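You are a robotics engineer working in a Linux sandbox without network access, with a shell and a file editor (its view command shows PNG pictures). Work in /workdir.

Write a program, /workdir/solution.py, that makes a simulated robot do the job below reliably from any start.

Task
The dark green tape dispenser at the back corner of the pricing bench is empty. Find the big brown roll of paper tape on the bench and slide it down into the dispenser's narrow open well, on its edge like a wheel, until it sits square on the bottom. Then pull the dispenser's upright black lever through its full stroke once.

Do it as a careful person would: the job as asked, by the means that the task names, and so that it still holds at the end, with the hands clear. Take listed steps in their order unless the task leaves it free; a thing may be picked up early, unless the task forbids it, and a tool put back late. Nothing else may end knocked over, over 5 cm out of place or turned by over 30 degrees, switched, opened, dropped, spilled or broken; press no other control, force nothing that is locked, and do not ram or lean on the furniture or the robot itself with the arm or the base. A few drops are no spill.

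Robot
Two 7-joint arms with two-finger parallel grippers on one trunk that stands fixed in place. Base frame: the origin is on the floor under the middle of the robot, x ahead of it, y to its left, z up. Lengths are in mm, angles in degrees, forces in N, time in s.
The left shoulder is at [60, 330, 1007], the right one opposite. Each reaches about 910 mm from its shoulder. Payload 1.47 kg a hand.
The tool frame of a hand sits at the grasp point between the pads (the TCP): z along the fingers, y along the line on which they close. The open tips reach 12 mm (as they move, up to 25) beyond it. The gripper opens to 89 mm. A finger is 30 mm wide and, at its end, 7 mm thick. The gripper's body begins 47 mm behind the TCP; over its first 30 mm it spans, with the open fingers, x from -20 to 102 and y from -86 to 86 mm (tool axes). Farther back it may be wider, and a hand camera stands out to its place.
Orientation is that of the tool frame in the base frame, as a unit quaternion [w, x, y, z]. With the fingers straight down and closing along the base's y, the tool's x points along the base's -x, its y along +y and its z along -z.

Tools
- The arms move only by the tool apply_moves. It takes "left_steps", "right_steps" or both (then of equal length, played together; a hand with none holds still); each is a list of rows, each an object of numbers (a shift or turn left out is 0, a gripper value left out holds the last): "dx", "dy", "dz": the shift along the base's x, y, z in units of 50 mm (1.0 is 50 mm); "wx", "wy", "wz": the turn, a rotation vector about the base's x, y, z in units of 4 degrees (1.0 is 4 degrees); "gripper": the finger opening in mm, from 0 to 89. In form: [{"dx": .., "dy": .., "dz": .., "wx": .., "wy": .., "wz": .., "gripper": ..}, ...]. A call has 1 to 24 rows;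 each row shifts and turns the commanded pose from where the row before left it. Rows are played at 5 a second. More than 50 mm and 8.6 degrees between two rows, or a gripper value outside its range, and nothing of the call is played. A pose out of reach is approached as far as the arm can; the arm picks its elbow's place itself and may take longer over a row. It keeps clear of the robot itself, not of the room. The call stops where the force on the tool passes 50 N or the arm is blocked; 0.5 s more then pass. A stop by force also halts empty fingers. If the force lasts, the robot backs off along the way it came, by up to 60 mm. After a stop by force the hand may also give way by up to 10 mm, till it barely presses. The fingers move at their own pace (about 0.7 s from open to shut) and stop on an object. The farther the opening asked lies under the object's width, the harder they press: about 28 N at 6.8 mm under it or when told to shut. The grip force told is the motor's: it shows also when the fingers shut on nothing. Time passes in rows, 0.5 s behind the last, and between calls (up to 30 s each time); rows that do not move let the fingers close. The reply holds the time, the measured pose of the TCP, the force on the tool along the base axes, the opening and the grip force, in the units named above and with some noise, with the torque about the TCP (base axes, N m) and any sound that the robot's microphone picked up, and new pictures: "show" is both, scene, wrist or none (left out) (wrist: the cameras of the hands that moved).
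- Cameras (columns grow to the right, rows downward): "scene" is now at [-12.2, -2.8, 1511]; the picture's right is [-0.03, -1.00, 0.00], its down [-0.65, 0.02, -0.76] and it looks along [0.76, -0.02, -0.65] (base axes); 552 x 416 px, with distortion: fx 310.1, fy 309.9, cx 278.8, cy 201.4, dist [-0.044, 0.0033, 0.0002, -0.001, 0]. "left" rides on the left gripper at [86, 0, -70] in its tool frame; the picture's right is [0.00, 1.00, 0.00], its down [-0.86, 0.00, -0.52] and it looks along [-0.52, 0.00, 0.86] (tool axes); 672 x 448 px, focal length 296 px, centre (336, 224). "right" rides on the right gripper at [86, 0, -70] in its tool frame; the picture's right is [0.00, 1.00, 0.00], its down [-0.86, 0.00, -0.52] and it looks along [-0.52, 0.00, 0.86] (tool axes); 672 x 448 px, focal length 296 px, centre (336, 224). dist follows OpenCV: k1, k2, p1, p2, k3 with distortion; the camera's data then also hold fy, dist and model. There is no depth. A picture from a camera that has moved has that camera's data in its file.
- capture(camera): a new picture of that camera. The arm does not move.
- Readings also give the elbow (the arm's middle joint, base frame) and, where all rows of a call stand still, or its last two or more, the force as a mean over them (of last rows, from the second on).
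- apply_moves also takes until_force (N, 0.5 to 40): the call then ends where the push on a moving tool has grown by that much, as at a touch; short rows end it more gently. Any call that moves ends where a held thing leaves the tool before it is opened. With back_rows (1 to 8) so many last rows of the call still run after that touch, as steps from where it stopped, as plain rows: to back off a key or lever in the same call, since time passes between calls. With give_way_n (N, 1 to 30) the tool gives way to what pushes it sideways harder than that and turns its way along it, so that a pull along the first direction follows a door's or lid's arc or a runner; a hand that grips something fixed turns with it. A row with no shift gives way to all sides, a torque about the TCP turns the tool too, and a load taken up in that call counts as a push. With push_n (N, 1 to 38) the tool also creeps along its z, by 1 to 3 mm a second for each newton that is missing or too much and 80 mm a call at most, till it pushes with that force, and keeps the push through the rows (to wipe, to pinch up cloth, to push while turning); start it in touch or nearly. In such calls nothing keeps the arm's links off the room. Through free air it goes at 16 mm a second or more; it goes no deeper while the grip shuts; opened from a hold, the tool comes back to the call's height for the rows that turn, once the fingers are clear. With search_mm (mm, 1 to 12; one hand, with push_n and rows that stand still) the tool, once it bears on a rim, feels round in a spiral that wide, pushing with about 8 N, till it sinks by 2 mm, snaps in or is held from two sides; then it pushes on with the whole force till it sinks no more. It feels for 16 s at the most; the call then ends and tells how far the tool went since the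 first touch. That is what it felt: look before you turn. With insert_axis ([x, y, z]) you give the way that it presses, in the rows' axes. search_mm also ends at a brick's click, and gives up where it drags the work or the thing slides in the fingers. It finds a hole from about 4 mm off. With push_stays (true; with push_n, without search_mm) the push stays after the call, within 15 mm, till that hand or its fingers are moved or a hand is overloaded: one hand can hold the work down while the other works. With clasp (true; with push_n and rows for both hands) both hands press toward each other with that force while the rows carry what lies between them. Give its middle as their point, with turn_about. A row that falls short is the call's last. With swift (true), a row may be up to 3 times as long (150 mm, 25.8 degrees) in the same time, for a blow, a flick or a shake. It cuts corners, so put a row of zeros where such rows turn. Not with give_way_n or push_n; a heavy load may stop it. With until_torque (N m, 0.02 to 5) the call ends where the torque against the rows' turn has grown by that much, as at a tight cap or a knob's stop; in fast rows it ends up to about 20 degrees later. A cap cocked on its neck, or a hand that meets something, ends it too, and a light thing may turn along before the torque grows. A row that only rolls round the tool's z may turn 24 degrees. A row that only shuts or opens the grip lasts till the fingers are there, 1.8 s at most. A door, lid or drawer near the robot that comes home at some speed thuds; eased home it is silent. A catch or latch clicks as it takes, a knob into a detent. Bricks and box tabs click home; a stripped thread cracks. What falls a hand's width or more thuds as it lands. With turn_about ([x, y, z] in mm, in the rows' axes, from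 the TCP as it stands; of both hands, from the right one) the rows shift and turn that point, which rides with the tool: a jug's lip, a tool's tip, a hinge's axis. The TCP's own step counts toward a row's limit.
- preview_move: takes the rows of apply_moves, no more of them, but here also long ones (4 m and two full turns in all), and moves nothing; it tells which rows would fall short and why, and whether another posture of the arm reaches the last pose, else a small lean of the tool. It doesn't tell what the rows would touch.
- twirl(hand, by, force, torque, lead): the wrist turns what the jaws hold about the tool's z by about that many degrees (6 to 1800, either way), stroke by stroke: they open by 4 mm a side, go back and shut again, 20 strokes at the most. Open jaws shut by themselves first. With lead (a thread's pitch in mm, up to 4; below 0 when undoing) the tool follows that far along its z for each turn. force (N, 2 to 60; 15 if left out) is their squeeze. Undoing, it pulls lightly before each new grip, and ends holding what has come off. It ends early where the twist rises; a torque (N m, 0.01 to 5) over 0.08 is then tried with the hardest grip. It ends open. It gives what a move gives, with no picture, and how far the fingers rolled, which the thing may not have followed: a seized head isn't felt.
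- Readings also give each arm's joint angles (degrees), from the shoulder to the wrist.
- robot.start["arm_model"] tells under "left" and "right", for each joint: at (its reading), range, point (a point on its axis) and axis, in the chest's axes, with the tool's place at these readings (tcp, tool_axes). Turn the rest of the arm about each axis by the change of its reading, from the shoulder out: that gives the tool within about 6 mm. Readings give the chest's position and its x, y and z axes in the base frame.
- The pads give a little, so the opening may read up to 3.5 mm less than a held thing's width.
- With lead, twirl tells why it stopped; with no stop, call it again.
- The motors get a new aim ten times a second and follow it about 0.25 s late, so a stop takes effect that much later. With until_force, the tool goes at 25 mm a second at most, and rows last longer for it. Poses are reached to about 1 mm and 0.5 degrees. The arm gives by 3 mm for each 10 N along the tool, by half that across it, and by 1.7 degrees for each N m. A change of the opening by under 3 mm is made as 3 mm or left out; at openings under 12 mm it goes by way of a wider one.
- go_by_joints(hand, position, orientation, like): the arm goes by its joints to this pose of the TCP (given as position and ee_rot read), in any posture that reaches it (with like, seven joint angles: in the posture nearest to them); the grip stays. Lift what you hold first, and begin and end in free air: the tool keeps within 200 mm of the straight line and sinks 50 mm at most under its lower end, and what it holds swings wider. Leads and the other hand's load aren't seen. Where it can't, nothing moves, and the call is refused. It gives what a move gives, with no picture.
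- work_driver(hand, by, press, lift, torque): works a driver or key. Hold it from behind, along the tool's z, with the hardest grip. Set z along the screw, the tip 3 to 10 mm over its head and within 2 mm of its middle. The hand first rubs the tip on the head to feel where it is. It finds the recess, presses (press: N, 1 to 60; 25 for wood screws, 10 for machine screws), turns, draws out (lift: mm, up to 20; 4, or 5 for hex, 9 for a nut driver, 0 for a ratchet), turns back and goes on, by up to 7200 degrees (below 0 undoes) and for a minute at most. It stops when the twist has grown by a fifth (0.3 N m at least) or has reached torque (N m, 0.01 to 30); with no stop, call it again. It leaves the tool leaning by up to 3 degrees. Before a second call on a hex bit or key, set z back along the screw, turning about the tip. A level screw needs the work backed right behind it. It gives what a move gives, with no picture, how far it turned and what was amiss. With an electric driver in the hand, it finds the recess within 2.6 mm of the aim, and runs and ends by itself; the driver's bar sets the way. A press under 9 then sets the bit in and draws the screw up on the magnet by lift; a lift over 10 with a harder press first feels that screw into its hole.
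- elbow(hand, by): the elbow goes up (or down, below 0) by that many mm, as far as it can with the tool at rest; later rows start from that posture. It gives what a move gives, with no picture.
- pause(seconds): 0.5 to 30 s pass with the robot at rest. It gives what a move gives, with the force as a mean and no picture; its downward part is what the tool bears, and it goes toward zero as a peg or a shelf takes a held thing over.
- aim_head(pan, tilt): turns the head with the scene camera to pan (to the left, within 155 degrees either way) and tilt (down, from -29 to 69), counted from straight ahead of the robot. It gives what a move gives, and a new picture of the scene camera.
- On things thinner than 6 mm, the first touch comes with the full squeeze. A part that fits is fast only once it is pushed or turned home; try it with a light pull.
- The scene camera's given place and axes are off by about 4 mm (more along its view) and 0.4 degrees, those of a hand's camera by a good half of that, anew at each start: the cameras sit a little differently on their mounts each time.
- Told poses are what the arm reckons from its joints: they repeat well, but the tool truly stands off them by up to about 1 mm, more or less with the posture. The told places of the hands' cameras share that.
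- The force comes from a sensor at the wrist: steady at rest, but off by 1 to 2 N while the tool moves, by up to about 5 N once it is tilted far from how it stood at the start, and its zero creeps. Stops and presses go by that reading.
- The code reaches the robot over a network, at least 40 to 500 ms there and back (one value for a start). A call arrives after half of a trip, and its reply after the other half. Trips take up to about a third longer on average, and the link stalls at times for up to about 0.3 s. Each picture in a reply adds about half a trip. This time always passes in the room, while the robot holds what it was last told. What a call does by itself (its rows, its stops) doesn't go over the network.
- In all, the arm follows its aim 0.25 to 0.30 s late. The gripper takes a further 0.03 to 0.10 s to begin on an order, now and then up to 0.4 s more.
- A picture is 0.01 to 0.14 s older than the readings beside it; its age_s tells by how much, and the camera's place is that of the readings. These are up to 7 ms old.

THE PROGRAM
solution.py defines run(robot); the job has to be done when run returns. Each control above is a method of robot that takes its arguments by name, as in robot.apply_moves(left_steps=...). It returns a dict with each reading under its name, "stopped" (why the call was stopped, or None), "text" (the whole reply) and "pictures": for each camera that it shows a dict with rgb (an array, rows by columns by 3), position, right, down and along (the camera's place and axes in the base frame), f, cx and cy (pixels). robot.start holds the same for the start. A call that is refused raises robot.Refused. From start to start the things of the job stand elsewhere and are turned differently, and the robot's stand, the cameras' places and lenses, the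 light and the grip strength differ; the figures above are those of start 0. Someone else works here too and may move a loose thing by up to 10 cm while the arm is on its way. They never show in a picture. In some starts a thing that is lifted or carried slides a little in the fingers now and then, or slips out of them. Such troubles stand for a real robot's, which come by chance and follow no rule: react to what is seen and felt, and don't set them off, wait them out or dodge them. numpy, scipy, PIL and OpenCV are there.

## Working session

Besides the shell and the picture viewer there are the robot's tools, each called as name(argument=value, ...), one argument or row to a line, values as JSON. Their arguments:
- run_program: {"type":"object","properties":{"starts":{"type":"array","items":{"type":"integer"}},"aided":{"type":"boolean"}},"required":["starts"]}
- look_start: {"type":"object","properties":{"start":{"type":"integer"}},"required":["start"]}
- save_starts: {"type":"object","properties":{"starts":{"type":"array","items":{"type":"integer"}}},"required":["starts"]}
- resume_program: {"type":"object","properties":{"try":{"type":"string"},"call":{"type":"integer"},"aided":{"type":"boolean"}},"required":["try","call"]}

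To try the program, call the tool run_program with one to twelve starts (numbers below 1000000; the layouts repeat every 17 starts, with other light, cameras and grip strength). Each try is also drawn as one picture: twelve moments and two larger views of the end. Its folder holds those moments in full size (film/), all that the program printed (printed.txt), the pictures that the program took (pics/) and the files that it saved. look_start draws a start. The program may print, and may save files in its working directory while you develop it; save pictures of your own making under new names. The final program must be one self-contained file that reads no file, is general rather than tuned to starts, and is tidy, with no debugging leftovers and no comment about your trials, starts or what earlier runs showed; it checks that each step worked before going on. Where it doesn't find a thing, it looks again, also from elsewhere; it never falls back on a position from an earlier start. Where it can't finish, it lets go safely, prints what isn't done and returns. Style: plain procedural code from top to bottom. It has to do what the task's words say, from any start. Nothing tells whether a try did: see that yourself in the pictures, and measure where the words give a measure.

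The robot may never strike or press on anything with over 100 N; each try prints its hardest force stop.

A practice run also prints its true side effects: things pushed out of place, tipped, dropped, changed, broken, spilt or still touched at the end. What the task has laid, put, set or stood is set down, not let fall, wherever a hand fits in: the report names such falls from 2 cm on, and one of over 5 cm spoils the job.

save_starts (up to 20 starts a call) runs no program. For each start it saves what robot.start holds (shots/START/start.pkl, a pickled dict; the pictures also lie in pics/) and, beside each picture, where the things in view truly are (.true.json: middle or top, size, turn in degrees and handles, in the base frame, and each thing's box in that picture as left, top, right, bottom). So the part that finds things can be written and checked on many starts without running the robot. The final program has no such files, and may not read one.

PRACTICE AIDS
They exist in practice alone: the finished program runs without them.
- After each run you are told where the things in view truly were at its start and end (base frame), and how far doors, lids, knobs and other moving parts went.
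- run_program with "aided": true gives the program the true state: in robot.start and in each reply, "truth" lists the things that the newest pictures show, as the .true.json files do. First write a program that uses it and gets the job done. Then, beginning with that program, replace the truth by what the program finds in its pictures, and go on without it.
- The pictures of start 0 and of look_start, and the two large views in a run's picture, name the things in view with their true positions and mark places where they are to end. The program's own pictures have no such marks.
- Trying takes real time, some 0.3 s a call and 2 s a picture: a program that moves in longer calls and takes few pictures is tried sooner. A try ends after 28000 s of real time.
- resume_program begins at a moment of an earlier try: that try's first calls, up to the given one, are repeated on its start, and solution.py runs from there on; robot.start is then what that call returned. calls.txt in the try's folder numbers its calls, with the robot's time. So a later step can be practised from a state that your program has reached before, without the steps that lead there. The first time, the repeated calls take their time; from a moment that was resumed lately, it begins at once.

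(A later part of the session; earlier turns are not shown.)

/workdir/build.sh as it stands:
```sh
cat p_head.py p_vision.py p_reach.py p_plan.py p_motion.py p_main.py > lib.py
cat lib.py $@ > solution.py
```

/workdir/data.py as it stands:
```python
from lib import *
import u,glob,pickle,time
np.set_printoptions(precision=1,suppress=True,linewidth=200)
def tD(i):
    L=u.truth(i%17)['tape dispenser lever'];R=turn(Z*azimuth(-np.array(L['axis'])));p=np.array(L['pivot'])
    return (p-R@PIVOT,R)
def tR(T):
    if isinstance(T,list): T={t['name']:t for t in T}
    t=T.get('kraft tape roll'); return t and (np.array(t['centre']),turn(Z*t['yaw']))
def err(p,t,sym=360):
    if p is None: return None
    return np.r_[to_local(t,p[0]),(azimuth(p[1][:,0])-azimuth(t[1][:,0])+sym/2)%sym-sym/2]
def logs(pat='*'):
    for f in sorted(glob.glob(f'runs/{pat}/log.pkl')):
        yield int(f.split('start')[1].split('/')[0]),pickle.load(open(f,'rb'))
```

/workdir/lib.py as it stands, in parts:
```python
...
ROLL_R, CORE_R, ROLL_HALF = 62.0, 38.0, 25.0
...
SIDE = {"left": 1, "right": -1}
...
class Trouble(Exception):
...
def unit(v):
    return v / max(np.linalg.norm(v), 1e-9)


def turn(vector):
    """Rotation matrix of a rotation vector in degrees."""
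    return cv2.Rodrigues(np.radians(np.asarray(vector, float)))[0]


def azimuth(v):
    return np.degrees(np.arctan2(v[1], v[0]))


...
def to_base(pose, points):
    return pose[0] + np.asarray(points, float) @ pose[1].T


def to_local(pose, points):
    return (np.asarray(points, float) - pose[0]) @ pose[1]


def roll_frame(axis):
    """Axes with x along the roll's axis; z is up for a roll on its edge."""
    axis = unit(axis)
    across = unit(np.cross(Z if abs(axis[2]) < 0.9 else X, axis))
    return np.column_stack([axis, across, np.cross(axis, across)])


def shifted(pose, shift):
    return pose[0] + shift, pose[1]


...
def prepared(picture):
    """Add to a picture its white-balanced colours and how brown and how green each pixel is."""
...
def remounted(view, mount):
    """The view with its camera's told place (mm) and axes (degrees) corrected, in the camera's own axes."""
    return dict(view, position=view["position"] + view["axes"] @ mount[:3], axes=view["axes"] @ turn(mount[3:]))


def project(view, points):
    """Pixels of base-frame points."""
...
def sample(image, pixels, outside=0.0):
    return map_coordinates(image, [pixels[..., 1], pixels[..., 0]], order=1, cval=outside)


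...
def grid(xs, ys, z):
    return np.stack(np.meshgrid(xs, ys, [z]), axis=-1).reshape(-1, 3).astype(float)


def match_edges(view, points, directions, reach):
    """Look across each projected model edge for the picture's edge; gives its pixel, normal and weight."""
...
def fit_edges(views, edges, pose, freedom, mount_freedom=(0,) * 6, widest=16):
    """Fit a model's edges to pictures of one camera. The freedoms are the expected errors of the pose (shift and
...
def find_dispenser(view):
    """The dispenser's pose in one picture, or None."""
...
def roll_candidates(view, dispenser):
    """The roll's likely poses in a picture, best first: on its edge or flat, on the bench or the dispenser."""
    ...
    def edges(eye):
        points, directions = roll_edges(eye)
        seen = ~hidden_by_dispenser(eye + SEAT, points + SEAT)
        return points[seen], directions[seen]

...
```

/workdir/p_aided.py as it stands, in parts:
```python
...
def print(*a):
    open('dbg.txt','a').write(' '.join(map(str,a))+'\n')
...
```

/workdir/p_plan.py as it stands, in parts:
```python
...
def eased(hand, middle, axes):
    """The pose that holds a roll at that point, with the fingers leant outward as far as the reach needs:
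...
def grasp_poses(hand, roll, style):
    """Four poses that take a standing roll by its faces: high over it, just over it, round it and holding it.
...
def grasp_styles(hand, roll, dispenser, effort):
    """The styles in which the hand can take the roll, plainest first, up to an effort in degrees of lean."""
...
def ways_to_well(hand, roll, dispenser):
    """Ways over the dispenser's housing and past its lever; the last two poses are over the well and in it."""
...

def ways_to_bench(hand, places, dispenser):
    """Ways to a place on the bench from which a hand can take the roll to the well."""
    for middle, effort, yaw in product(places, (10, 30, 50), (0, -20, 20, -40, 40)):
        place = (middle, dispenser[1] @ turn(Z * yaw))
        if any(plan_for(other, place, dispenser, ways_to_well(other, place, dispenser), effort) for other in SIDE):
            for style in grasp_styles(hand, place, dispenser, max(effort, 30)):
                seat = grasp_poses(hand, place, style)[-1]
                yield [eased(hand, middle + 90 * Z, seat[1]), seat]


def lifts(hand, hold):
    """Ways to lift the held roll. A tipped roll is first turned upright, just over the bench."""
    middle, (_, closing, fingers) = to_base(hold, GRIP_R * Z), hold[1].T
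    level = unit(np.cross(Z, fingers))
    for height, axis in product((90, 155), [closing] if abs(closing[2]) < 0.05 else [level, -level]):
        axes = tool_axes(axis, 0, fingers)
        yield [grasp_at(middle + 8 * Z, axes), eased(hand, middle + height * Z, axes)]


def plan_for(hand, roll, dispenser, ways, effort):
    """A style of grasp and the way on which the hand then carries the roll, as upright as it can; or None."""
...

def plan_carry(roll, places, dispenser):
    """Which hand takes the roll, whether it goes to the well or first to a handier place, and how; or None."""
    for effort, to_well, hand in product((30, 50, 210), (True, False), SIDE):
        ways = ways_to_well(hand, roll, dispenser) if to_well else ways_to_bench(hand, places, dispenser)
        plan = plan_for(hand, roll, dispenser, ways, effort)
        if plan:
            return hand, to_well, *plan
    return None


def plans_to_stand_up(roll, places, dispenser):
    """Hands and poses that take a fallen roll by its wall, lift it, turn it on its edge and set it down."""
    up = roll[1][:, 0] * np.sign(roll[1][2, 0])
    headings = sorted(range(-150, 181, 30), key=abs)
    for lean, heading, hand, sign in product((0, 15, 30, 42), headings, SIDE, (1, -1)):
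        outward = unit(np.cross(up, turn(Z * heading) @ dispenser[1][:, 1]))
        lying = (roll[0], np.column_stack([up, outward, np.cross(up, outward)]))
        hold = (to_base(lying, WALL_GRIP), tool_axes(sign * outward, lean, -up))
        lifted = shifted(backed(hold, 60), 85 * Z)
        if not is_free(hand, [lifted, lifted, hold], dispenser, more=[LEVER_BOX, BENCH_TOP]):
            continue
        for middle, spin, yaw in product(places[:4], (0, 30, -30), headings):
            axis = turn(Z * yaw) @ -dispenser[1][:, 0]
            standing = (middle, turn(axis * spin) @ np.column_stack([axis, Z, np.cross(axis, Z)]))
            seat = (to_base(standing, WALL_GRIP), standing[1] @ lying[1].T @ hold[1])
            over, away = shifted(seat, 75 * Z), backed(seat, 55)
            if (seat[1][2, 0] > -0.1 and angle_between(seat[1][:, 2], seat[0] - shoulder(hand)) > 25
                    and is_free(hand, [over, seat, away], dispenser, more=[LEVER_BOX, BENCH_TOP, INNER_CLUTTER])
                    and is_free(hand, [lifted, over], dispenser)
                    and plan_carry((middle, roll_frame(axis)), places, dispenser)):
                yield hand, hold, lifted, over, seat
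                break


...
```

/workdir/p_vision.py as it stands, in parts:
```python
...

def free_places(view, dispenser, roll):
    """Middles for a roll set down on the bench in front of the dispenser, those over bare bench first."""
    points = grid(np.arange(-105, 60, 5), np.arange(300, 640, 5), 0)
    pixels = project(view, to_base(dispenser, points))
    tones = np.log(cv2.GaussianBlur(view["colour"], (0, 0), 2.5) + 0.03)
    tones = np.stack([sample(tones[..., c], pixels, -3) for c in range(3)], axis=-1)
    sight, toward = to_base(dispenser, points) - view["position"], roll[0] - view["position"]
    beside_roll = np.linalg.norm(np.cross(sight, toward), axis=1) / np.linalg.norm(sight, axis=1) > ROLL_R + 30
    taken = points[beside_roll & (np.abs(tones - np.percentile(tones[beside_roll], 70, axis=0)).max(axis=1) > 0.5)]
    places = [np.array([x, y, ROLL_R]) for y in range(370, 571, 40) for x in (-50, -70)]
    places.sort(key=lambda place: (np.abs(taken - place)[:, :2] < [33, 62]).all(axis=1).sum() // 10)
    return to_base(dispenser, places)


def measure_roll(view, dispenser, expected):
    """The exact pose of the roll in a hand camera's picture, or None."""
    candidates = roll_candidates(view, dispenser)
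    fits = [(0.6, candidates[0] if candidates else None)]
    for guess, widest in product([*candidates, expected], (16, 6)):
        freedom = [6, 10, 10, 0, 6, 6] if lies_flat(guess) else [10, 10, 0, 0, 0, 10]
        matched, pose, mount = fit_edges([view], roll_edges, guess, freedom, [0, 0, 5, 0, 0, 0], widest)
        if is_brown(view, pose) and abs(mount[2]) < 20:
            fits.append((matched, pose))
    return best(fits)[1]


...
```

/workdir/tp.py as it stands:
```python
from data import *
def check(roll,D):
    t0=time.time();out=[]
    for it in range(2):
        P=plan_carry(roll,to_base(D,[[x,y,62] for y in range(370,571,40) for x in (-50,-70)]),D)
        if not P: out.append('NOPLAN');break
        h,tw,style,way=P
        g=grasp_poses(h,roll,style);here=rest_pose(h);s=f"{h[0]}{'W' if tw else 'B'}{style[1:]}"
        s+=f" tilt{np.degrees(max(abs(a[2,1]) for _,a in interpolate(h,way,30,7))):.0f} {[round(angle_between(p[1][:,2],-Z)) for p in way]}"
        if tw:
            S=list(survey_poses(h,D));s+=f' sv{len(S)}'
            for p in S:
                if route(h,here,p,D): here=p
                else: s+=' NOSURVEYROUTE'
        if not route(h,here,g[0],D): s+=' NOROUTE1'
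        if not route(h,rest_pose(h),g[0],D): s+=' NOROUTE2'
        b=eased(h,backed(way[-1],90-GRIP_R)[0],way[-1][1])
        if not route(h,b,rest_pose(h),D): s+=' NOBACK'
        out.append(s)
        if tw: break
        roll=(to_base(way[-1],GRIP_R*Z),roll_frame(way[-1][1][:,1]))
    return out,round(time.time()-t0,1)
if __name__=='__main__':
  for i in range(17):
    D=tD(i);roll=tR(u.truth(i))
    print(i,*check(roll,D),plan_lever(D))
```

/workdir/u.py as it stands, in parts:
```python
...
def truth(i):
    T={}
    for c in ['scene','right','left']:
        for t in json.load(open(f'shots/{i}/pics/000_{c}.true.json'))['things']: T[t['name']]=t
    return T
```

```bash
cd /workdir && ls runs/014_start117/pics runs/014_start121/pics | head -80; cat mont.py | head -20; cat runs/014_start117/pics/*left.json | head -40 | tr -d '\n '
```

```text
runs/014_start117/pics:
000_left.json
000_left.png
000_right.json
000_right.png
000_scene.json
000_scene.png
007_scene.json
007_scene.png
009_scene.json
009_scene.png
010_scene.json
010_scene.png
012_scene.json
012_scene.png
017_left.json
017_left.png
021_left.json
021_left.png
025_left.json
025_left.png
028_scene.json
028_scene.png
030_scene.json
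030_scene.png
035_left.json
035_left.png
039_left.json
039_left.png
043_left.json
043_left.png
046_scene.json
046_scene.png
048_scene.json
048_scene.png

runs/014_start121/pics:
000_left.json
000_left.png
000_right.json
000_right.png
000_scene.json
000_scene.png
006_scene.json
006_scene.png
008_scene.json
008_scene.png
009_scene.json
009_scene.png
011_scene.json
011_scene.png
015_left.json
015_left.png
018_left.json
018_left.png
022_left.json
022_left.png
031_left.json
031_left.png
037_left.json
037_left.png
047_scene.json
047_scene.png
049_scene.json
049_scene.png
053_left.json
053_left.png
057_left.json
057_left.png
060_left.json
060_left.png
069_left.json
069_left.png
074_left.json
074_left.png
080_left.json
080_left.png
083_left.json
083_left.png
087_left.json
import sys,pickle
from PIL import Image,ImageDraw
L=pickle.load(open(f'runs/{sys.argv[1]}/log.pkl','rb'))
S=[l for l in L if l['tag'] in sys.argv[2].split(',')][:12]
w,h=504,336
im=Image.new('RGB',(w*3,h*((len(S)+2)//3)))
for j,l in enumerate(S):
    a=Image.fromarray(l['pic']['rgb']).resize((w,h));ImageDraw.Draw(a).text((3,3),l['tag'],fill=(255,0,0));im.paste(a,(w*(j%3),h*(j//3)))
im.save('z.png')
{"position":[279.4,138.4,1281.7],"right":[-0.0004,1.0,-0.0013],"down":[0.8557,0.001,0.5175],"along":[0.5175,-0.001,-0.8557],"f":296.1,"cx":336.0,"cy":224.0,"age_s":0.039}{"position":[270.7,-66.0,1208.1],"right":[-0.5834,0.6417,-0.4979],"down":[0.4639,0.7665,0.4442],"along":[0.6666,0.0283,-0.7449],"f":296.1,"cx":336.0,"cy":224.0,"age_s":0.038}{"position":[498.1,-150.9,1230.5],"right":[-0.7424,-0.6699,0.0005],"down":[-0.6243,0.6921,0.3623],"along":[-0.2431,0.2687,-0.9321],"f":296.1,"cx":336.0,"cy":224.0,"age_s":0.039}{"position":[504.5,4.3,1216.0],"right":[0.6558,-0.7343,0.1748],"down":[-0.7,-0.5049,0.5051],"along":[-0.2827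,-0.4537,-0.8451],"f":296.1,"cx":336.0,"cy":224.0,"age_s":0.029}{"position":[269.5,-64.9,1208.3],"right":[-0.5807,0.6424,-0.5001],"down":[0.4604,0.7658,0.449],"along":[0.6714,0.0305,-0.7405],"f":296.1,"cx":336.0,"cy":224.0,"age_s":0.022}{"position":[497.5,-150.4,1230.3],"right":[-0.7463,-0.6657,0.0012],"down":[-0.6197,0.6954,0.364],"along":[-0.2431,0.2708,-0.9314],"f":296.1,"cx":336.0,"cy":224.0,"age_s":0.026}{"position":[504.5,5.6,1215.5],"right":[0.6581,-0.7327,0.1732],"down":[-0.6959,-0.5041,0.5116],"along":[-0.2875,-0.4572,-0.8417],"f":296.1,"cx":336.0,"cy":224.0,"age_s":0.04}
```

View /workdir/runs/014_start117/film.png

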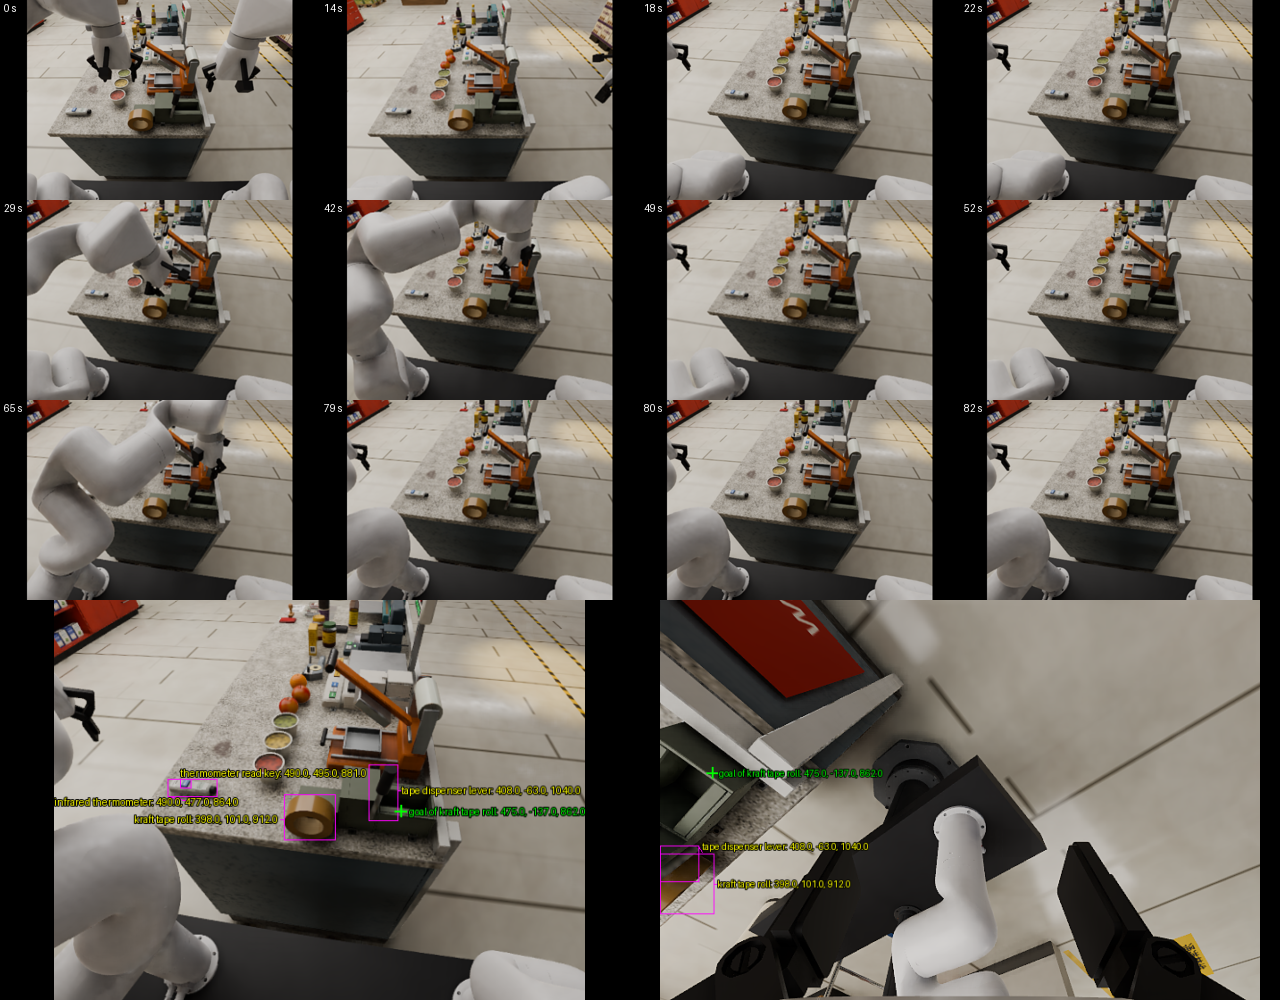

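```bash
cd /workdir && cat > rp.py <<'E'
from lib import *
import json,glob,sys
from PIL import Image
np.set_printoptions(precision=2,suppress=True,linewidth=200)
def load(p):
    d=json.load(open(p.replace('.png','.json')));d['rgb']=np.array(Image.open(p).convert('RGB'));return prepared(d)
def draw(v,pose,edges,gain=1.0,s=1):
    im=np.clip(255*(v['rgb']/255.)**(1/gain),0,255).astype(np.uint8);im=cv2.resize(im,None,fx=s,fy=s,interpolation=cv2.INTER_CUBIC)
    P,Dd=edges(to_local(pose,v['position']));px=project(v,to_base(pose,P))
    f,n,w=match_edges(v,to_base(pose,P),Dd@pose[1].T,2);ok=(np.abs(((px-f)*n).sum(1))<1.3)&(w>0.3)
    for p,o in zip(px,ok): cv2.circle(im,tuple(int(round((c+.5)*s-.5)) for c in p),1,(0,255,0) if o else (255,0,0),-1)
    return im
E
cat > t13.py <<'E'
from rp import *
R='runs/014_start117/pics/'
D=find_dispenser(load(R+'009_scene.png'));print(D[0],azimuth(D[1][:,0]))
V=[load(R+f'{i:03d}_left.png') for i in (17,21,25)]
for sh in ([0,0,0],[8,0,0],[-8,0,0],[0,8,0],[0,-8,0]):
    m,p,mt=fit_edges(V,dispenser_edges,shifted(D,sh),[15,15,1,0,0,3],[1.7,1.7,5,.25,.25,.25]);print(m,p[0],azimuth(p[1][:,0]),mt)
m,p,mt=fit_edges(V,dispenser_edges,D,[15,15,1,0,0,3],[1.7,1.7,5,.25,.25,.25])
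ims=[draw(remounted(v,mt),p,dispenser_edges,1.3) for v in V]
m,p,mt=fit_edges(V,dispenser_edges,(np.array([475,-137.5,850]),np.eye(3)),[15,15,1,0,0,3],[1.7,1.7,5,.25,.25,.25]);print('true',m,p[0],azimuth(p[1][:,0]),mt)
ims.append(V[1]['rgb'])
Image.fromarray(np.vstack([np.hstack(ims[:2]),np.hstack(ims[2:])])).save('z.png')
E
python t13.py
```

```text
[ 456.25 -138.47  850.  ] 0.25333226885147353
0.46795646916565903 [ 450.46 -137.03  850.41] -0.43140574731282677 [ 1.96 -0.6   0.63 -0.06  0.37  0.11]
0.3645443196004994 [ 472.88 -136.76  850.14] 3.487165643040487 [ 2.17 -0.25 -0.37  0.01  0.28  0.09]
0.4680337756332931 [ 450.45 -137.02  850.41] -0.42109132020784595 [ 1.92 -0.57  0.65 -0.06  0.37  0.11]
0.43863912515188336 [ 453.24 -134.48  850.46] -0.5160418557179995 [-0.15 -0.32  0.19 -0.01  0.09  0.06]
0.3780630105017503 [ 450.67 -147.05  848.93] 0.18405230053065536 [  2.46   3.31 -15.32  -0.4    0.37   0.09]
true 0.8084577114427861 [ 475.33 -137.23  850.25] -0.1140318624570318 [ 2.1  -0.85  0.15 -0.1   0.37  0.09]
```

View /workdir/z.png

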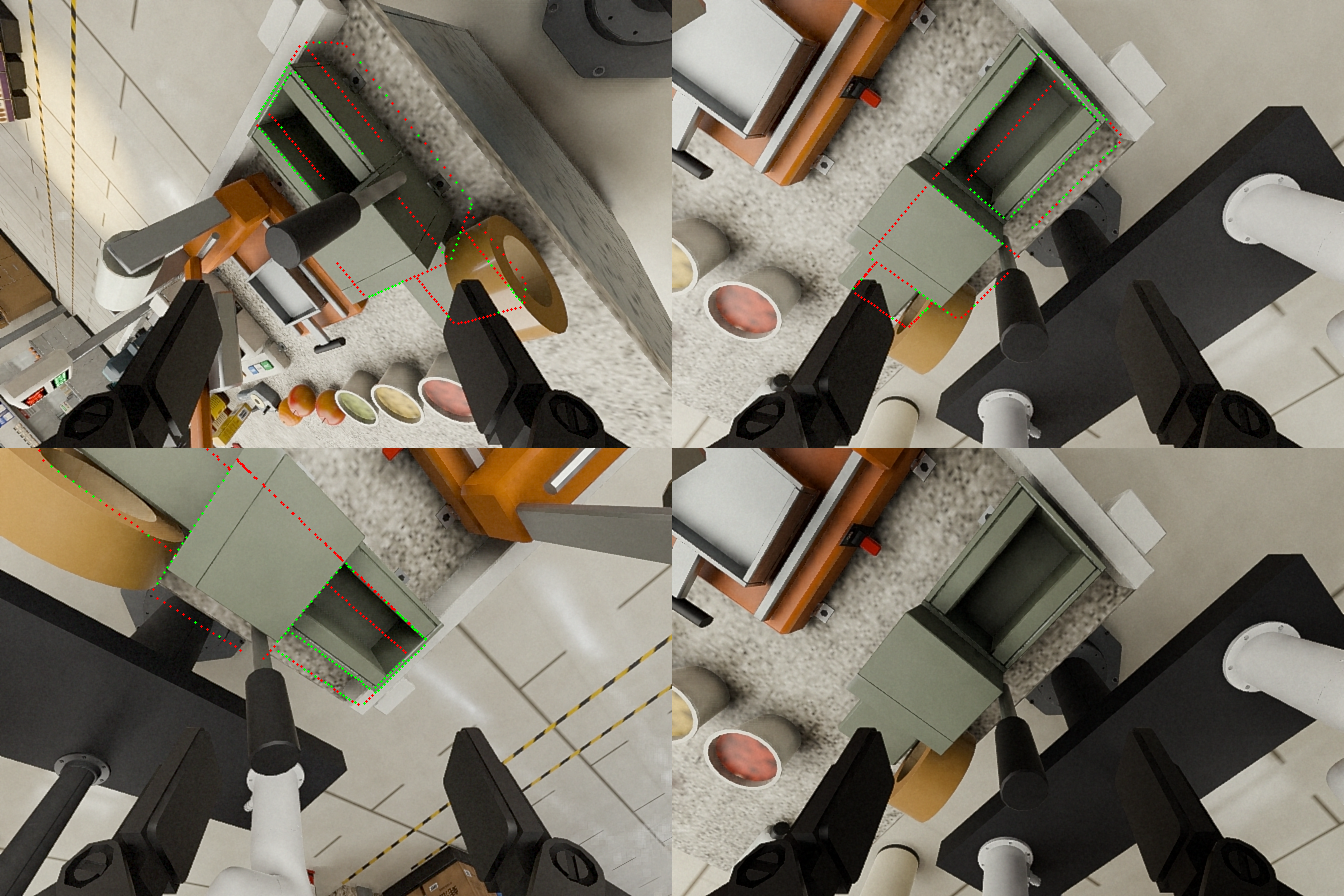

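```bash
cd /workdir && cat > t14.py <<'E'
from rp import *
import os,re,time
from tp import tD
from multiprocessing import Pool
def job(r):
    n=int(r.split('start')[1]);T=tD(n%17)
    P=sorted(p for p in glob.glob(r+'/pics/*.png') if '/000_' not in p)
    sc=[p for p in P if 'scene' in p]
    D=find_dispenser(load(sc[1]))
    H=[]
    for p in P:
        if 'scene' in p: continue
        d=json.load(open(p.replace('.png','.json')));q=to_local(T,d['position'])
        if abs(q[1])<230 and 320<q[2]<400: H.append(p)
        elif len(H)<3: H=[]
        if len(H)==3: break
    if len(H)<3: return r,None
    V=[load(p) for p in H];out=[];t=time.time()
    for sh in grid([-10,0,10],[-10,0,10],0):
        m,p,mt=fit_edges(V,dispenser_edges,(T[0]+sh,D[1]),[15,15,1,0,0,3],[1.7,1.7,5,.25,.25,.25]);out.append((m,np.linalg.norm(p[0]-T[0])))
    t=(time.time()-t)/9
    F=[find_dispenser(v) for v in V]
    return r[5:],to_local(T,D[0])[:2].round(),' '.join(f'{m:.2f}' if e<2.5 else f'[{m:.2f}/{e:.0f}]' for m,e in out),[f and round(np.linalg.norm(f[0]-T[0])) for f in F],round(t,2)
with Pool(2) as P:
    for x in P.imap(job,sorted(glob.glob('runs/012_*')+glob.glob('runs/014_*'))): print(*x)
E
python t14.py 2>&1 | tail -20
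```

```text
012_start102 [-1.  3.] [0.36/8] 0.85 0.85 0.85 0.85 0.85 0.85 0.85 0.85 [3, 4, None] 0.25
012_start103 [4. 3.] [0.56/9] [0.48/13] [0.53/16] 0.87 0.87 0.87 0.87 0.87 0.87 [None, None, None] 0.24
012_start104 [ -3. -10.] [0.44/12] 0.79 [0.44/7] 0.79 0.79 0.79 [0.38/18] 0.79 0.79 [0, None, 4] 0.25
012_start105 [-7. -0.] [0.40/6] 0.83 0.83 0.83 0.83 0.83 0.84 0.83 0.83 [None, 3, 1] 0.24
012_start106 [3. 5.] 0.86 0.86 0.86 0.86 0.86 0.86 0.86 0.86 [0.67/6] [1, 6, None] 0.24
012_start107 [-0. -4.] 0.88 0.88 0.88 0.88 0.88 0.88 0.88 0.88 0.88 [2, 3, 3] 0.24
012_start108 [-1.  2.] [0.62/4] [0.65/6] 0.68 0.86 0.86 0.86 0.86 0.86 0.86 [None, 5, 5] 0.24
012_start109 [-4. -2.] [0.62/8] 0.84 0.84 0.84 0.84 0.84 0.84 0.84 [0.64/6] [1, None, None] 0.24
012_start110 [-5. -1.] 0.86 0.86 0.86 0.86 0.86 0.86 0.86 0.86 0.86 [None, 2, 4] 0.24
014_start111 [-2. -3.] [0.64/5] 0.85 [0.51/5] 0.85 0.85 0.85 0.85 0.85 [0.65/6] [4, 2, 2] 0.24
014_start112 [-2. -5.] [0.61/3] 0.84 [0.46/4] 0.84 0.84 0.84 0.84 0.84 [0.40/8] [5, None, None] 0.24
014_start113 [ 3. -5.] 0.85 0.85 [0.48/6] 0.85 0.85 0.85 [0.37/19] 0.85 [0.66/6] [7, None, 3] 0.24
014_start114 [-2.  4.] 0.85 0.85 0.85 0.85 0.85 0.85 0.85 0.85 0.85 [None, 1, 2] 0.23
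014_start115 [5. 4.] [0.60/5] 0.86 0.86 0.86 0.86 0.86 [0.47/4] 0.86 [0.65/6] [None, 1, 8] 0.24
014_start116 [ 2. -6.] [0.39/8] 0.84 [0.67/6] 0.84 0.84 0.84 0.84 0.84 [0.67/5] [3, 3, 5] 0.25
014_start117 [-19.  -0.] [0.36/11] [0.51/10] [0.51/10] 0.81 0.81 0.81 0.36 0.81 0.81 [11, 10, 4] 0.24
014_start118 [-5.  2.] [0.50/10] 0.85 [0.49/7] 0.85 0.85 0.85 [0.39/19] 0.85 0.84 [7, None, 2] 0.26
014_start121 [-4. -6.] [0.44/13] 0.81 [0.41/19] 0.81 0.81 0.81 [0.52/4] 0.81 0.81 [4, None, 4] 0.25
014_start138 [ 5. -1.] [0.50/14] 0.84 [0.35/13] 0.84 0.84 0.84 [0.45/8] 0.84 0.84 [2, 5, 2] 0.24
```

```bash
cd /workdir && python - <<'E'
from PIL import Image
R='runs/014_start121/'
ims=[Image.open(R+'pics/'+n) for n in ('031_left.png','037_left.png','074_left.png','049_scene.png')]
im=Image.new('RGB',(1344,896))
for j,a in enumerate(ims): im.paste(a,(672*(j%2),448*(j//2)))
im.save('z.png')
E
cat runs/014_start121/pics/031_left.json runs/014_start121/pics/037_left.json | tr -d '\n '; sed -n 25,40p runs/014_start121/calls.txt | tr '\n' ';'
```

```text
{"position":[792.0,42.8,1143.6],"right":[0.0887,-0.996,-0.0007],"down":[-0.9959,-0.0886,0.0207],"along":[-0.0207,-0.0012,-0.9998],"f":296.1,"cx":336.0,"cy":224.0,"age_s":0.13}{"position":[817.9,44.6,1094.9],"right":[0.086,-0.9963,0.0022],"down":[-0.9762,-0.0838,0.2004],"along":[-0.1994,-0.0194,-0.9797],"f":296.1,"cx":336.0,"cy":224.0,"age_s":0.125}25 43.6 s capture;26 44.6 s apply_moves;27 47.4 s apply_moves;28 48.6 s apply_moves;29 49.7 s pause;30 49.8 s capture;31 53.3 s apply_moves;32 58.1 s apply_moves;33 59.4 s apply_moves;34 60.8 s apply_moves;35 63.0 s apply_moves;36 65.2 s apply_moves;37 69.7 s apply_moves;38 71.0 s aim_head;39 72.2 s pause;40 72.3 s capture;
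```

View /workdir/z.png

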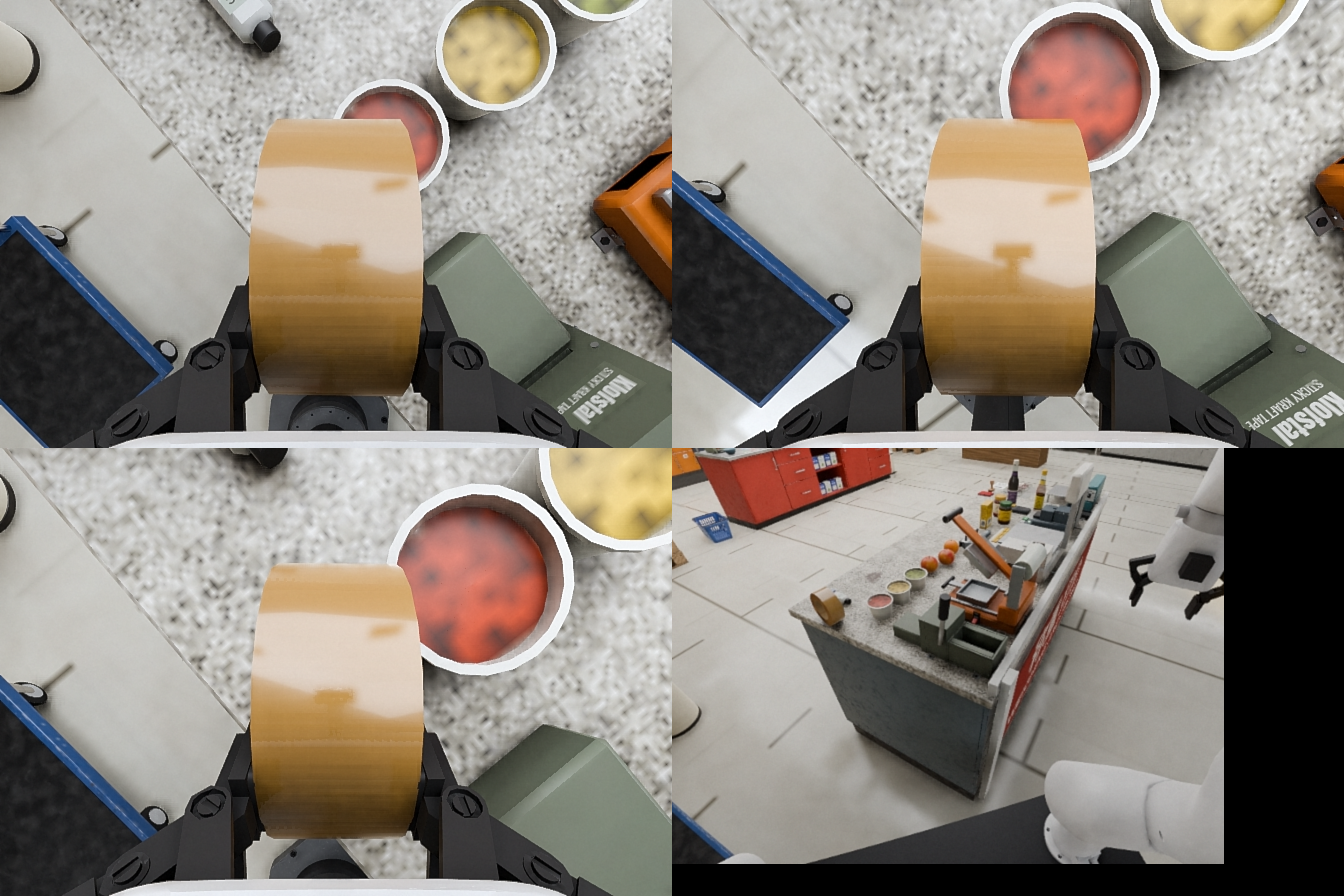

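```bash
cd /workdir && cat tp.py u.py; cat > t15.py <<'E'
from rp import *
from tp import tD,tR
import u
for i in range(17):
    T=u.truth(i);D=tD(i)
    print(i,D[0].round(),round(azimuth(D[1][:,0])),[(k[:8],to_local(D,t['centre']).round().tolist(),t.get('size')) for k,t in T.items() if 'cabbage' in k or 'infra' in k or 'kraft' in k])
E
python t15.py | cut -c1-260
```

```text
from data import *
def check(roll,D):
    t0=time.time();out=[]
    for it in range(2):
        P=plan_carry(roll,to_base(D,[[x,y,62] for y in range(370,571,40) for x in (-50,-70)]),D)
        if not P: out.append('NOPLAN');break
        h,tw,style,way=P
        g=grasp_poses(h,roll,style);here=rest_pose(h);s=f"{h[0]}{'W' if tw else 'B'}{style[1:]}"
        s+=f" tilt{np.degrees(max(abs(a[2,1]) for _,a in interpolate(h,way,30,7))):.0f} {[round(angle_between(p[1][:,2],-Z)) for p in way]}"
        if tw:
            S=list(survey_poses(h,D));s+=f' sv{len(S)}'
            for p in S:
                if route(h,here,p,D): here=p
                else: s+=' NOSURVEYROUTE'
        if not route(h,here,g[0],D): s+=' NOROUTE1'
        if not route(h,rest_pose(h),g[0],D): s+=' NOROUTE2'
        b=eased(h,backed(way[-1],90-GRIP_R)[0],way[-1][1])
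        if not route(h,b,rest_pose(h),D): s+=' NOBACK'
        out.append(s)
        if tw: break
        roll=(to_base(way[-1],GRIP_R*Z),roll_frame(way[-1][1][:,1]))
    return out,round(time.time()-t0,1)
if __name__=='__main__':
  for i in range(17):
    D=tD(i);roll=tR(u.truth(i))
    print(i,*check(roll,D),plan_lever(D))
import numpy as np, pickle, cv2, json
from PIL import Image
def proj(c,P):
    d=np.asarray(P,float)-c['position']
    z=d@c['along']; x=d@c['right']/z; y=d@c['down']/z
    if 'dist' in c:
        k1,k2,p1,p2,k3=c['dist']; r=x*x+y*y; k=1+k1*r+k2*r*r+k3*r**3
        x,y=x*k+2*p1*x*y+p2*(r+2*x*x), y*k+p1*(r+2*y*y)+2*p2*x*y
    return np.stack([c['cx']+c['f']*x,c['cy']+c.get('fy',c['f'])*y],-1)
def ray(c,uv):
    x=(uv[0]-c['cx'])/c['f'];y=(uv[1]-c['cy'])/c.get('fy',c['f'])
    if 'dist' in c:
        x,y=cv2.undistortPoints(np.array([[[x,y]]],float),np.eye(3),np.array(c['dist'],float))[0,0]
    r=c['along']+x*c['right']+y*c['down']; return r/np.linalg.norm(r)
def tri(*obs):
    A=np.zeros((3,3));b=np.zeros(3)
    for c,uv in obs:
        r=ray(c,uv);M=np.eye(3)-np.outer(r,r);A+=M;b+=M@c['position']
    return np.linalg.solve(A,b)
def atz(c,uv,z):
    r=ray(c,uv);return c['position']+r*(z-c['position'][2])/r[2]
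def load(path):
    c=json.load(open(path+'.json'))
    c={k:(np.array(v) if isinstance(v,list) else v) for k,v in c.items()}
    c['rgb']=np.array(Image.open(path+'.png').convert('RGB')); return c
def truth(i):
    T={}
    for c in ['scene','right','left']:
        for t in json.load(open(f'shots/{i}/pics/000_{c}.true.json'))['things']: T[t['name']]=t
    return T
0 [ 575. -288.  850.] 0 [('kraft ta', [-77.0, 543.0, 62.0], [50.0, 124.0, 124.0])]
1 [ 425. -138.  850.] 0 [('kraft ta', [-85.0, 591.0, 62.0], [50.0, 124.0, 124.0]), ('cabbage ', [73.0, 398.0, 30.0], [94.0, 94.0, 60.0])]
2 [ 556. -257.  850.] -45 [('kraft ta', [-87.0, 528.0, 62.0], [50.0, 124.0, 124.0])]
3 [ 425. -138.  850.] 0 [('kraft ta', [-75.0, 459.0, 61.0], [50.0, 124.0, 124.0]), ('cabbage ', [110.0, 398.0, 30.0], [94.0, 94.0, 60.0])]
4 [ 525. -238.  850.] 0 [('kraft ta', [98.0, 617.0, 62.0], [50.0, 124.0, 124.0])]
5 [ 425. -138.  850.] 0 [('kraft ta', [121.0, 573.0, 62.0], [50.0, 124.0, 124.0]), ('cabbage ', [87.0, 398.0, 30.0], [94.0, 94.0, 60.0]), ('infrared', [15.0, 615.0, 14.0], [40.0, 145.0, 28.0])]
6 [ 425. -138.  850.] 0 [('kraft ta', [-87.0, 573.0, 62.0], [50.0, 124.0, 124.0])]
7 [ 625. -138.  850.] 0 [('kraft ta', [-42.0, 486.0, 62.0], [50.0, 124.0, 124.0])]
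8 [ 425. -138.  850.] 0 [('kraft ta', [-74.0, 607.0, 62.0], [50.0, 124.0, 124.0]), ('cabbage ', [135.0, 432.0, 30.0], [94.0, 94.0, 60.0])]
9 [ 575. -288.  850.] 0 [('kraft ta', [125.0, 576.0, 62.0], [50.0, 124.0, 124.0])]
10 [ 575. -288.  850.] 0 [('kraft ta', [124.0, 586.0, 62.0], [50.0, 124.0, 124.0]), ('cabbage ', [66.0, 398.0, 30.0], [94.0, 94.0, 60.0])]
11 [ 486. -186.  850.] -45 [('kraft ta', [-93.0, 422.0, 62.0], [50.0, 124.0, 124.0])]
12 [475. -88. 850.] 0 [('kraft ta', [-92.0, 446.0, 62.0], [50.0, 124.0, 124.0])]
13 [475. -88. 850.] 0 [('kraft ta', [-28.0, 426.0, 62.0], [50.0, 124.0, 124.0])]
14 [475. -88. 850.] 0 [('kraft ta', [-76.0, 424.0, 62.0], [50.0, 124.0, 124.0])]
15 [ 475. -138.  850.] 0 [('kraft ta', [-77.0, 239.0, 62.0], [50.0, 124.0, 124.0]), ('cabbage ', [108.0, 398.0, 30.0], [94.0, 94.0, 60.0])]
16 [ 486. -186.  850.] -45 [('kraft ta', [-60.0, 461.0, 62.0], [50.0, 124.0, 124.0])]
```

```bash
cd /workdir && cat > t16.py <<'E'
from rp import *
from data import tD,tR
import u
rows=[]
for r in ['012_start104','014_start121','014_start138','012_start106','012_start109','014_start111','014_start112','014_start113','014_start118','014_start114','014_start117','012_start102']:
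    n=int(r.split('start')[1])
    sc=sorted(p for p in glob.glob('runs/'+r+'/pics/*scene.png') if '/000_' not in p)
    v=load(sc[3]);D=find_dispenser(v);roll=roll_candidates(v,D)[0]
    xs,ys=np.arange(-110,90,2.5),np.arange(290,660,2.5)
    tiles=[]
    for z in (0,45):
        points=grid(xs,ys,z)
        pixels=project(v,to_base(D,points))
        tones=np.log(cv2.GaussianBlur(v["colour"],(0,0),2.0)+0.03)
        tones=np.stack([sample(tones[...,c],pixels,-3) for c in range(3)],axis=-1)
        sight,toward=to_base(D,points)-v["position"],roll[0]-v["position"]
        beside=np.linalg.norm(np.cross(sight,toward),axis=1)/np.linalg.norm(sight,axis=1)>ROLL_R+20
        tk=beside&(np.abs(tones-np.percentile(tones[beside],70,axis=0)).max(axis=1)>0.5)
        im=np.stack([sample(v['rgb'][...,c].astype(float),pixels) for c in range(3)],-1)
        if z: tiles.append(im.reshape(len(ys),len(xs),3).copy())
        im[tk]=im[tk]*.4+[0,0,150];tiles.append(im.reshape(len(ys),len(xs),3))
    rows.append(np.pad(np.hstack(tiles),((2,2),(3,3),(0,0))))
im=np.vstack([np.hstack(rows[i:i+3]) for i in range(0,12,3)]).astype(np.uint8)
Image.fromarray(cv2.resize(im,None,fx=1.7,fy=1.7)).save('z.png')
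E
python t16.py
```

```text
(no output)
```

View /workdir/z.png

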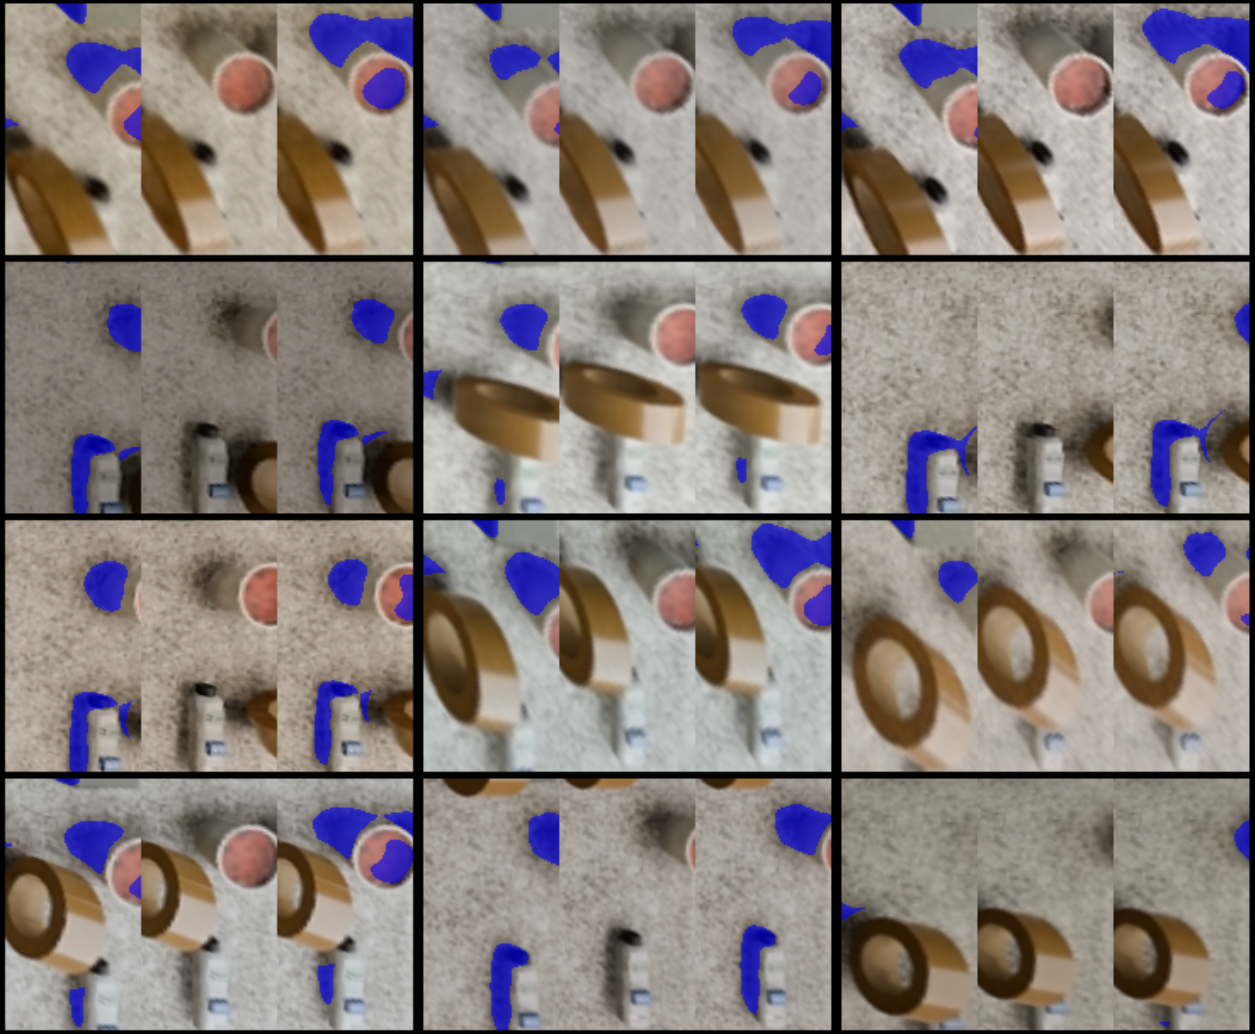

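```bash
cd /workdir && python - <<'E'
s=open('p_vision.py').read()
a=s.index('def free_places(');b=s.index('def measure_roll')
s=s[:a]+'''def find_clutter(view, dispenser, roll):
    """Points of the bench in front of the dispenser where something other than the roll seems to stand."""
    points = to_base(dispenser, grid(np.arange(-105, 60, 5), np.arange(325, 640, 5), 0))
    tones = np.log(cv2.GaussianBlur(view["colour"], (0, 0), 2.5) + 0.03)
    tones = np.stack([sample(tones[..., c], project(view, points), -3) for c in range(3)], axis=-1)
    sight, toward = points - view["position"], roll[0] - view["position"]
    beside_roll = np.linalg.norm(np.cross(sight, toward), axis=1) / np.linalg.norm(sight, axis=1) > ROLL_R + 30
    fronts = points[beside_roll & (np.abs(tones - np.percentile(tones, 75, axis=0)).max(axis=1) > 0.5)]
    return np.vstack([fronts, fronts + 40 * unit(toward * [1, 1, 0])])


'''+s[b:]
open('p_vision.py','w').write(s)

s=open('p_plan.py').read()
a=s.index('def ways_to_bench(');b=s.index('def lifts')
s=s[:a]+'''def bench_places(clutter, dispenser, yaws):
    """Poses for a roll set down on the bench in front of the dispenser, those with room round them first."""
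    def room(place):
        return (np.abs(to_local(place, clutter)[:, :2]) - [ROLL_HALF, ROLL_R]).max(axis=1).min(initial=12) // 6

    return sorted([(to_base(dispenser, [x, y, ROLL_R]), dispenser[1] @ turn(Z * yaw))
                   for y, yaw, x in product(range(370, 571, 40), yaws, (-50, -70))], key=room, reverse=True)


def ways_to_bench(hand, clutter, dispenser):
    """Ways to a place on the bench from which a hand can take the roll to the well."""
    for place in bench_places(clutter, dispenser, (0, -20, 20, -40, 40)):
        styles = grasp_styles(hand, place, dispenser, 50)
        if styles and any(plan_for(taker, place, dispenser, ways_to_well(taker, place, dispenser), 40)
                          for taker in SIDE):
            for style in styles:
                seat = grasp_poses(hand, place, style)[-1]
                yield [eased(hand, place[0] + 90 * Z, seat[1]), seat]


'''+s[b:]
s=s.replace('def plan_carry(roll, places, dispenser)','def plan_carry(roll, clutter, dispenser)').replace('ways_to_bench(hand, places, dispenser)','ways_to_bench(hand, clutter, dispenser)')
s=s.replace('def plans_to_stand_up(roll, places, dispenser)','def plans_to_stand_up(roll, clutter, dispenser)')
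s=s.replace('for middle, spin, yaw in product(places[:4], (0, 30, -30), headings):','for (middle, _), spin, yaw in product(bench_places(clutter, dispenser, [0])[:4], (0, 30, -30), headings):')
s=s.replace('roll_frame(axis)), places, dispenser)','roll_frame(axis)), clutter, dispenser)')
open('p_plan.py','w').write(s)
E
grep -n "places" p_plan.py p_main.py; sh build.sh
sed -i 's/to_base(D,\[\[x,y,62\] for y in range(370,571,40) for x in (-50,-70)\])/CL(D)/; s/^def check(roll,D):/CL=lambda D:to_base(D,[[40+47*np.cos(a),398+47*np.sin(a),0] for a in np.arange(0,6.3,.2)])\ndef check(roll,D,CL=CL):/' tp.py
sed -i "s/^        if tw:$/        if not tw: s+=f' at {to_local(D,to_base(way[-1],GRIP_R*Z))[:2].round()} {(azimuth(D[1].T@way[-1][1][:,1])+90)%180-90:.0f}'\n        if tw:/" tp.py
cat > t17.py <<'E'
from rp import *
from tp import check,tD,tR
import u
for r in ['012_start104','014_start121','014_start138','012_start106','012_start109','014_start111','014_start112','014_start113','014_start118']:
    n=int(r.split('start')[1])
    sc=sorted(p for p in glob.glob('runs/'+r+'/pics/*scene.png') if '/000_' not in p)
    v=load(sc[3]);D=find_dispenser(v);roll=roll_candidates(v,D)[0];C=find_clutter(v,D,roll)
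    print(n,n%17,*check(tR(u.truth(n%17)),D,lambda D:C))
E
python t17.py; python tp.py | grep B
```

```text
p_plan.py:76:def bench_places(clutter, dispenser, yaws):
p_plan.py:87:    for place in bench_places(clutter, dispenser, (0, -20, 20, -40, 40)):
p_plan.py:145:        for (middle, _), spin, yaw in product(bench_places(clutter, dispenser, [0])[:4], (0, 30, -30), headings):
p_main.py:16:                yield roll, free_places(view, dispenser, roll)
p_main.py:142:    roll = places = None
p_main.py:148:            roll, places = next(sightings)
p_main.py:149:            places = sorted(places, key=lambda place: sum(np.linalg.norm(place - spot) < 30 for spot in blocked))
p_main.py:151:            plans = list(islice(plans_to_stand_up(roll, places, dispenser), 1 + tries_to_stand % 4))
p_main.py:155:        plan = plan_carry(roll, places, dispenser)
104 2 ['lB(50, 0) tilt1 [50, 55, 35, 30] at [-70. 370.] -20', 'rW(30, 0) tilt0 [30, 30, 25, 10, 0, 0, 0] sv3'] 0.8
121 2 ['lB(50, 0) tilt1 [50, 55, 35, 30] at [-70. 370.] -20', 'rW(30, 0) tilt0 [30, 30, 25, 10, 0, 0, 0] sv3'] 1.1
138 2 ['lB(50, 0) tilt1 [50, 55, 35, 30] at [-70. 370.] -20', 'rW(30, 0) tilt1 [30, 35, 25, 10, 0, 0, 0] sv3'] 0.8
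106 4 ['lB(0, 0) tilt0 [0, 0, 0, 0] at [-50. 370.] 0', 'rW(0, 0) tilt0 [0, 0, 5, 0, 0, 0, 0] sv3'] 0.2
109 7 ['lB(0, 0) tilt0 [0, 0, 0, 0] at [-50. 370.] 0', 'rW(20, 0) tilt4 [20, 30, 33, 25, 15, 0, 0] sv3'] 0.3
111 9 ['lB(0, 0) tilt1 [0, 5, 0, 0] at [-50. 370.] 0', 'rW(0, 0) tilt0 [0, 0, 5, 0, 0, 0, 0] sv3'] 0.2
112 10 ['lB(0, 0) tilt2 [0, 5, 0, 0] at [-50. 370.] 0', 'rW(0, 0) tilt0 [0, 0, 5, 0, 0, 0, 0] sv3'] 0.3
113 11 ['lB(10, 0) tilt1 [10, 20, 15, 10] at [-50. 370.] -40', 'rW(30, 0) tilt2 [30, 30, 20, 0, 0, 0, 0] sv3'] 5.9
118 16 ['lB(0, 17) tilt0 [17, 17, 10, 10] at [-50. 370.] -40', 'rW(30, 0) tilt2 [30, 35, 20, 5, 0, 0, 0] sv3'] 2.0
2 ['lB(50, 0) tilt1 [50, 55, 35, 30] at [-70. 370.] -20', 'rW(30, 0) tilt1 [30, 35, 25, 10, 0, 0, 0] sv3'] 0.9 ('left', (-1, 30))
4 ['lB(0, 0) tilt0 [0, 0, 0, 0] at [-50. 370.] 0', 'rW(0, 0) tilt0 [0, 0, 0, 0, 0, 0, 0] sv3'] 0.2 ('right', (-1, 30))
7 ['lB(0, 0) tilt0 [0, 0, 0, 0] at [-50. 370.] 0', 'rW(30, 0) tilt4 [30, 35, 33, 30, 15, 0, 0] sv3'] 0.3 ('right', (-1, 30))
9 ['lB(0, 0) tilt1 [0, 5, 0, 0] at [-50. 370.] 0', 'rW(0, 0) tilt0 [0, 0, 5, 0, 0, 0, 0] sv3'] 0.2 ('right', (-1, 30))
10 ['lB(0, 0) tilt2 [0, 5, 0, 0] at [-50. 370.] 0', 'rW(0, 0) tilt0 [0, 0, 5, 0, 0, 0, 0] sv3'] 0.3 ('right', (-1, 30))
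11 ['lB(-10, 0) tilt1 [10, 20, 10, 10] at [-70. 370.] -20', 'rW(20, 0) tilt1 [20, 30, 20, 5, 0, 0, 0] sv3'] 0.6 ('left', (-1, 30))
16 ['lB(-10, -17) tilt0 [20, 20, 10, 10] at [-70. 370.] -20', 'rW(20, 0) tilt1 [20, 30, 20, 5, 0, 0, 0] sv3'] 1.7 ('left', (-1, 30))
```

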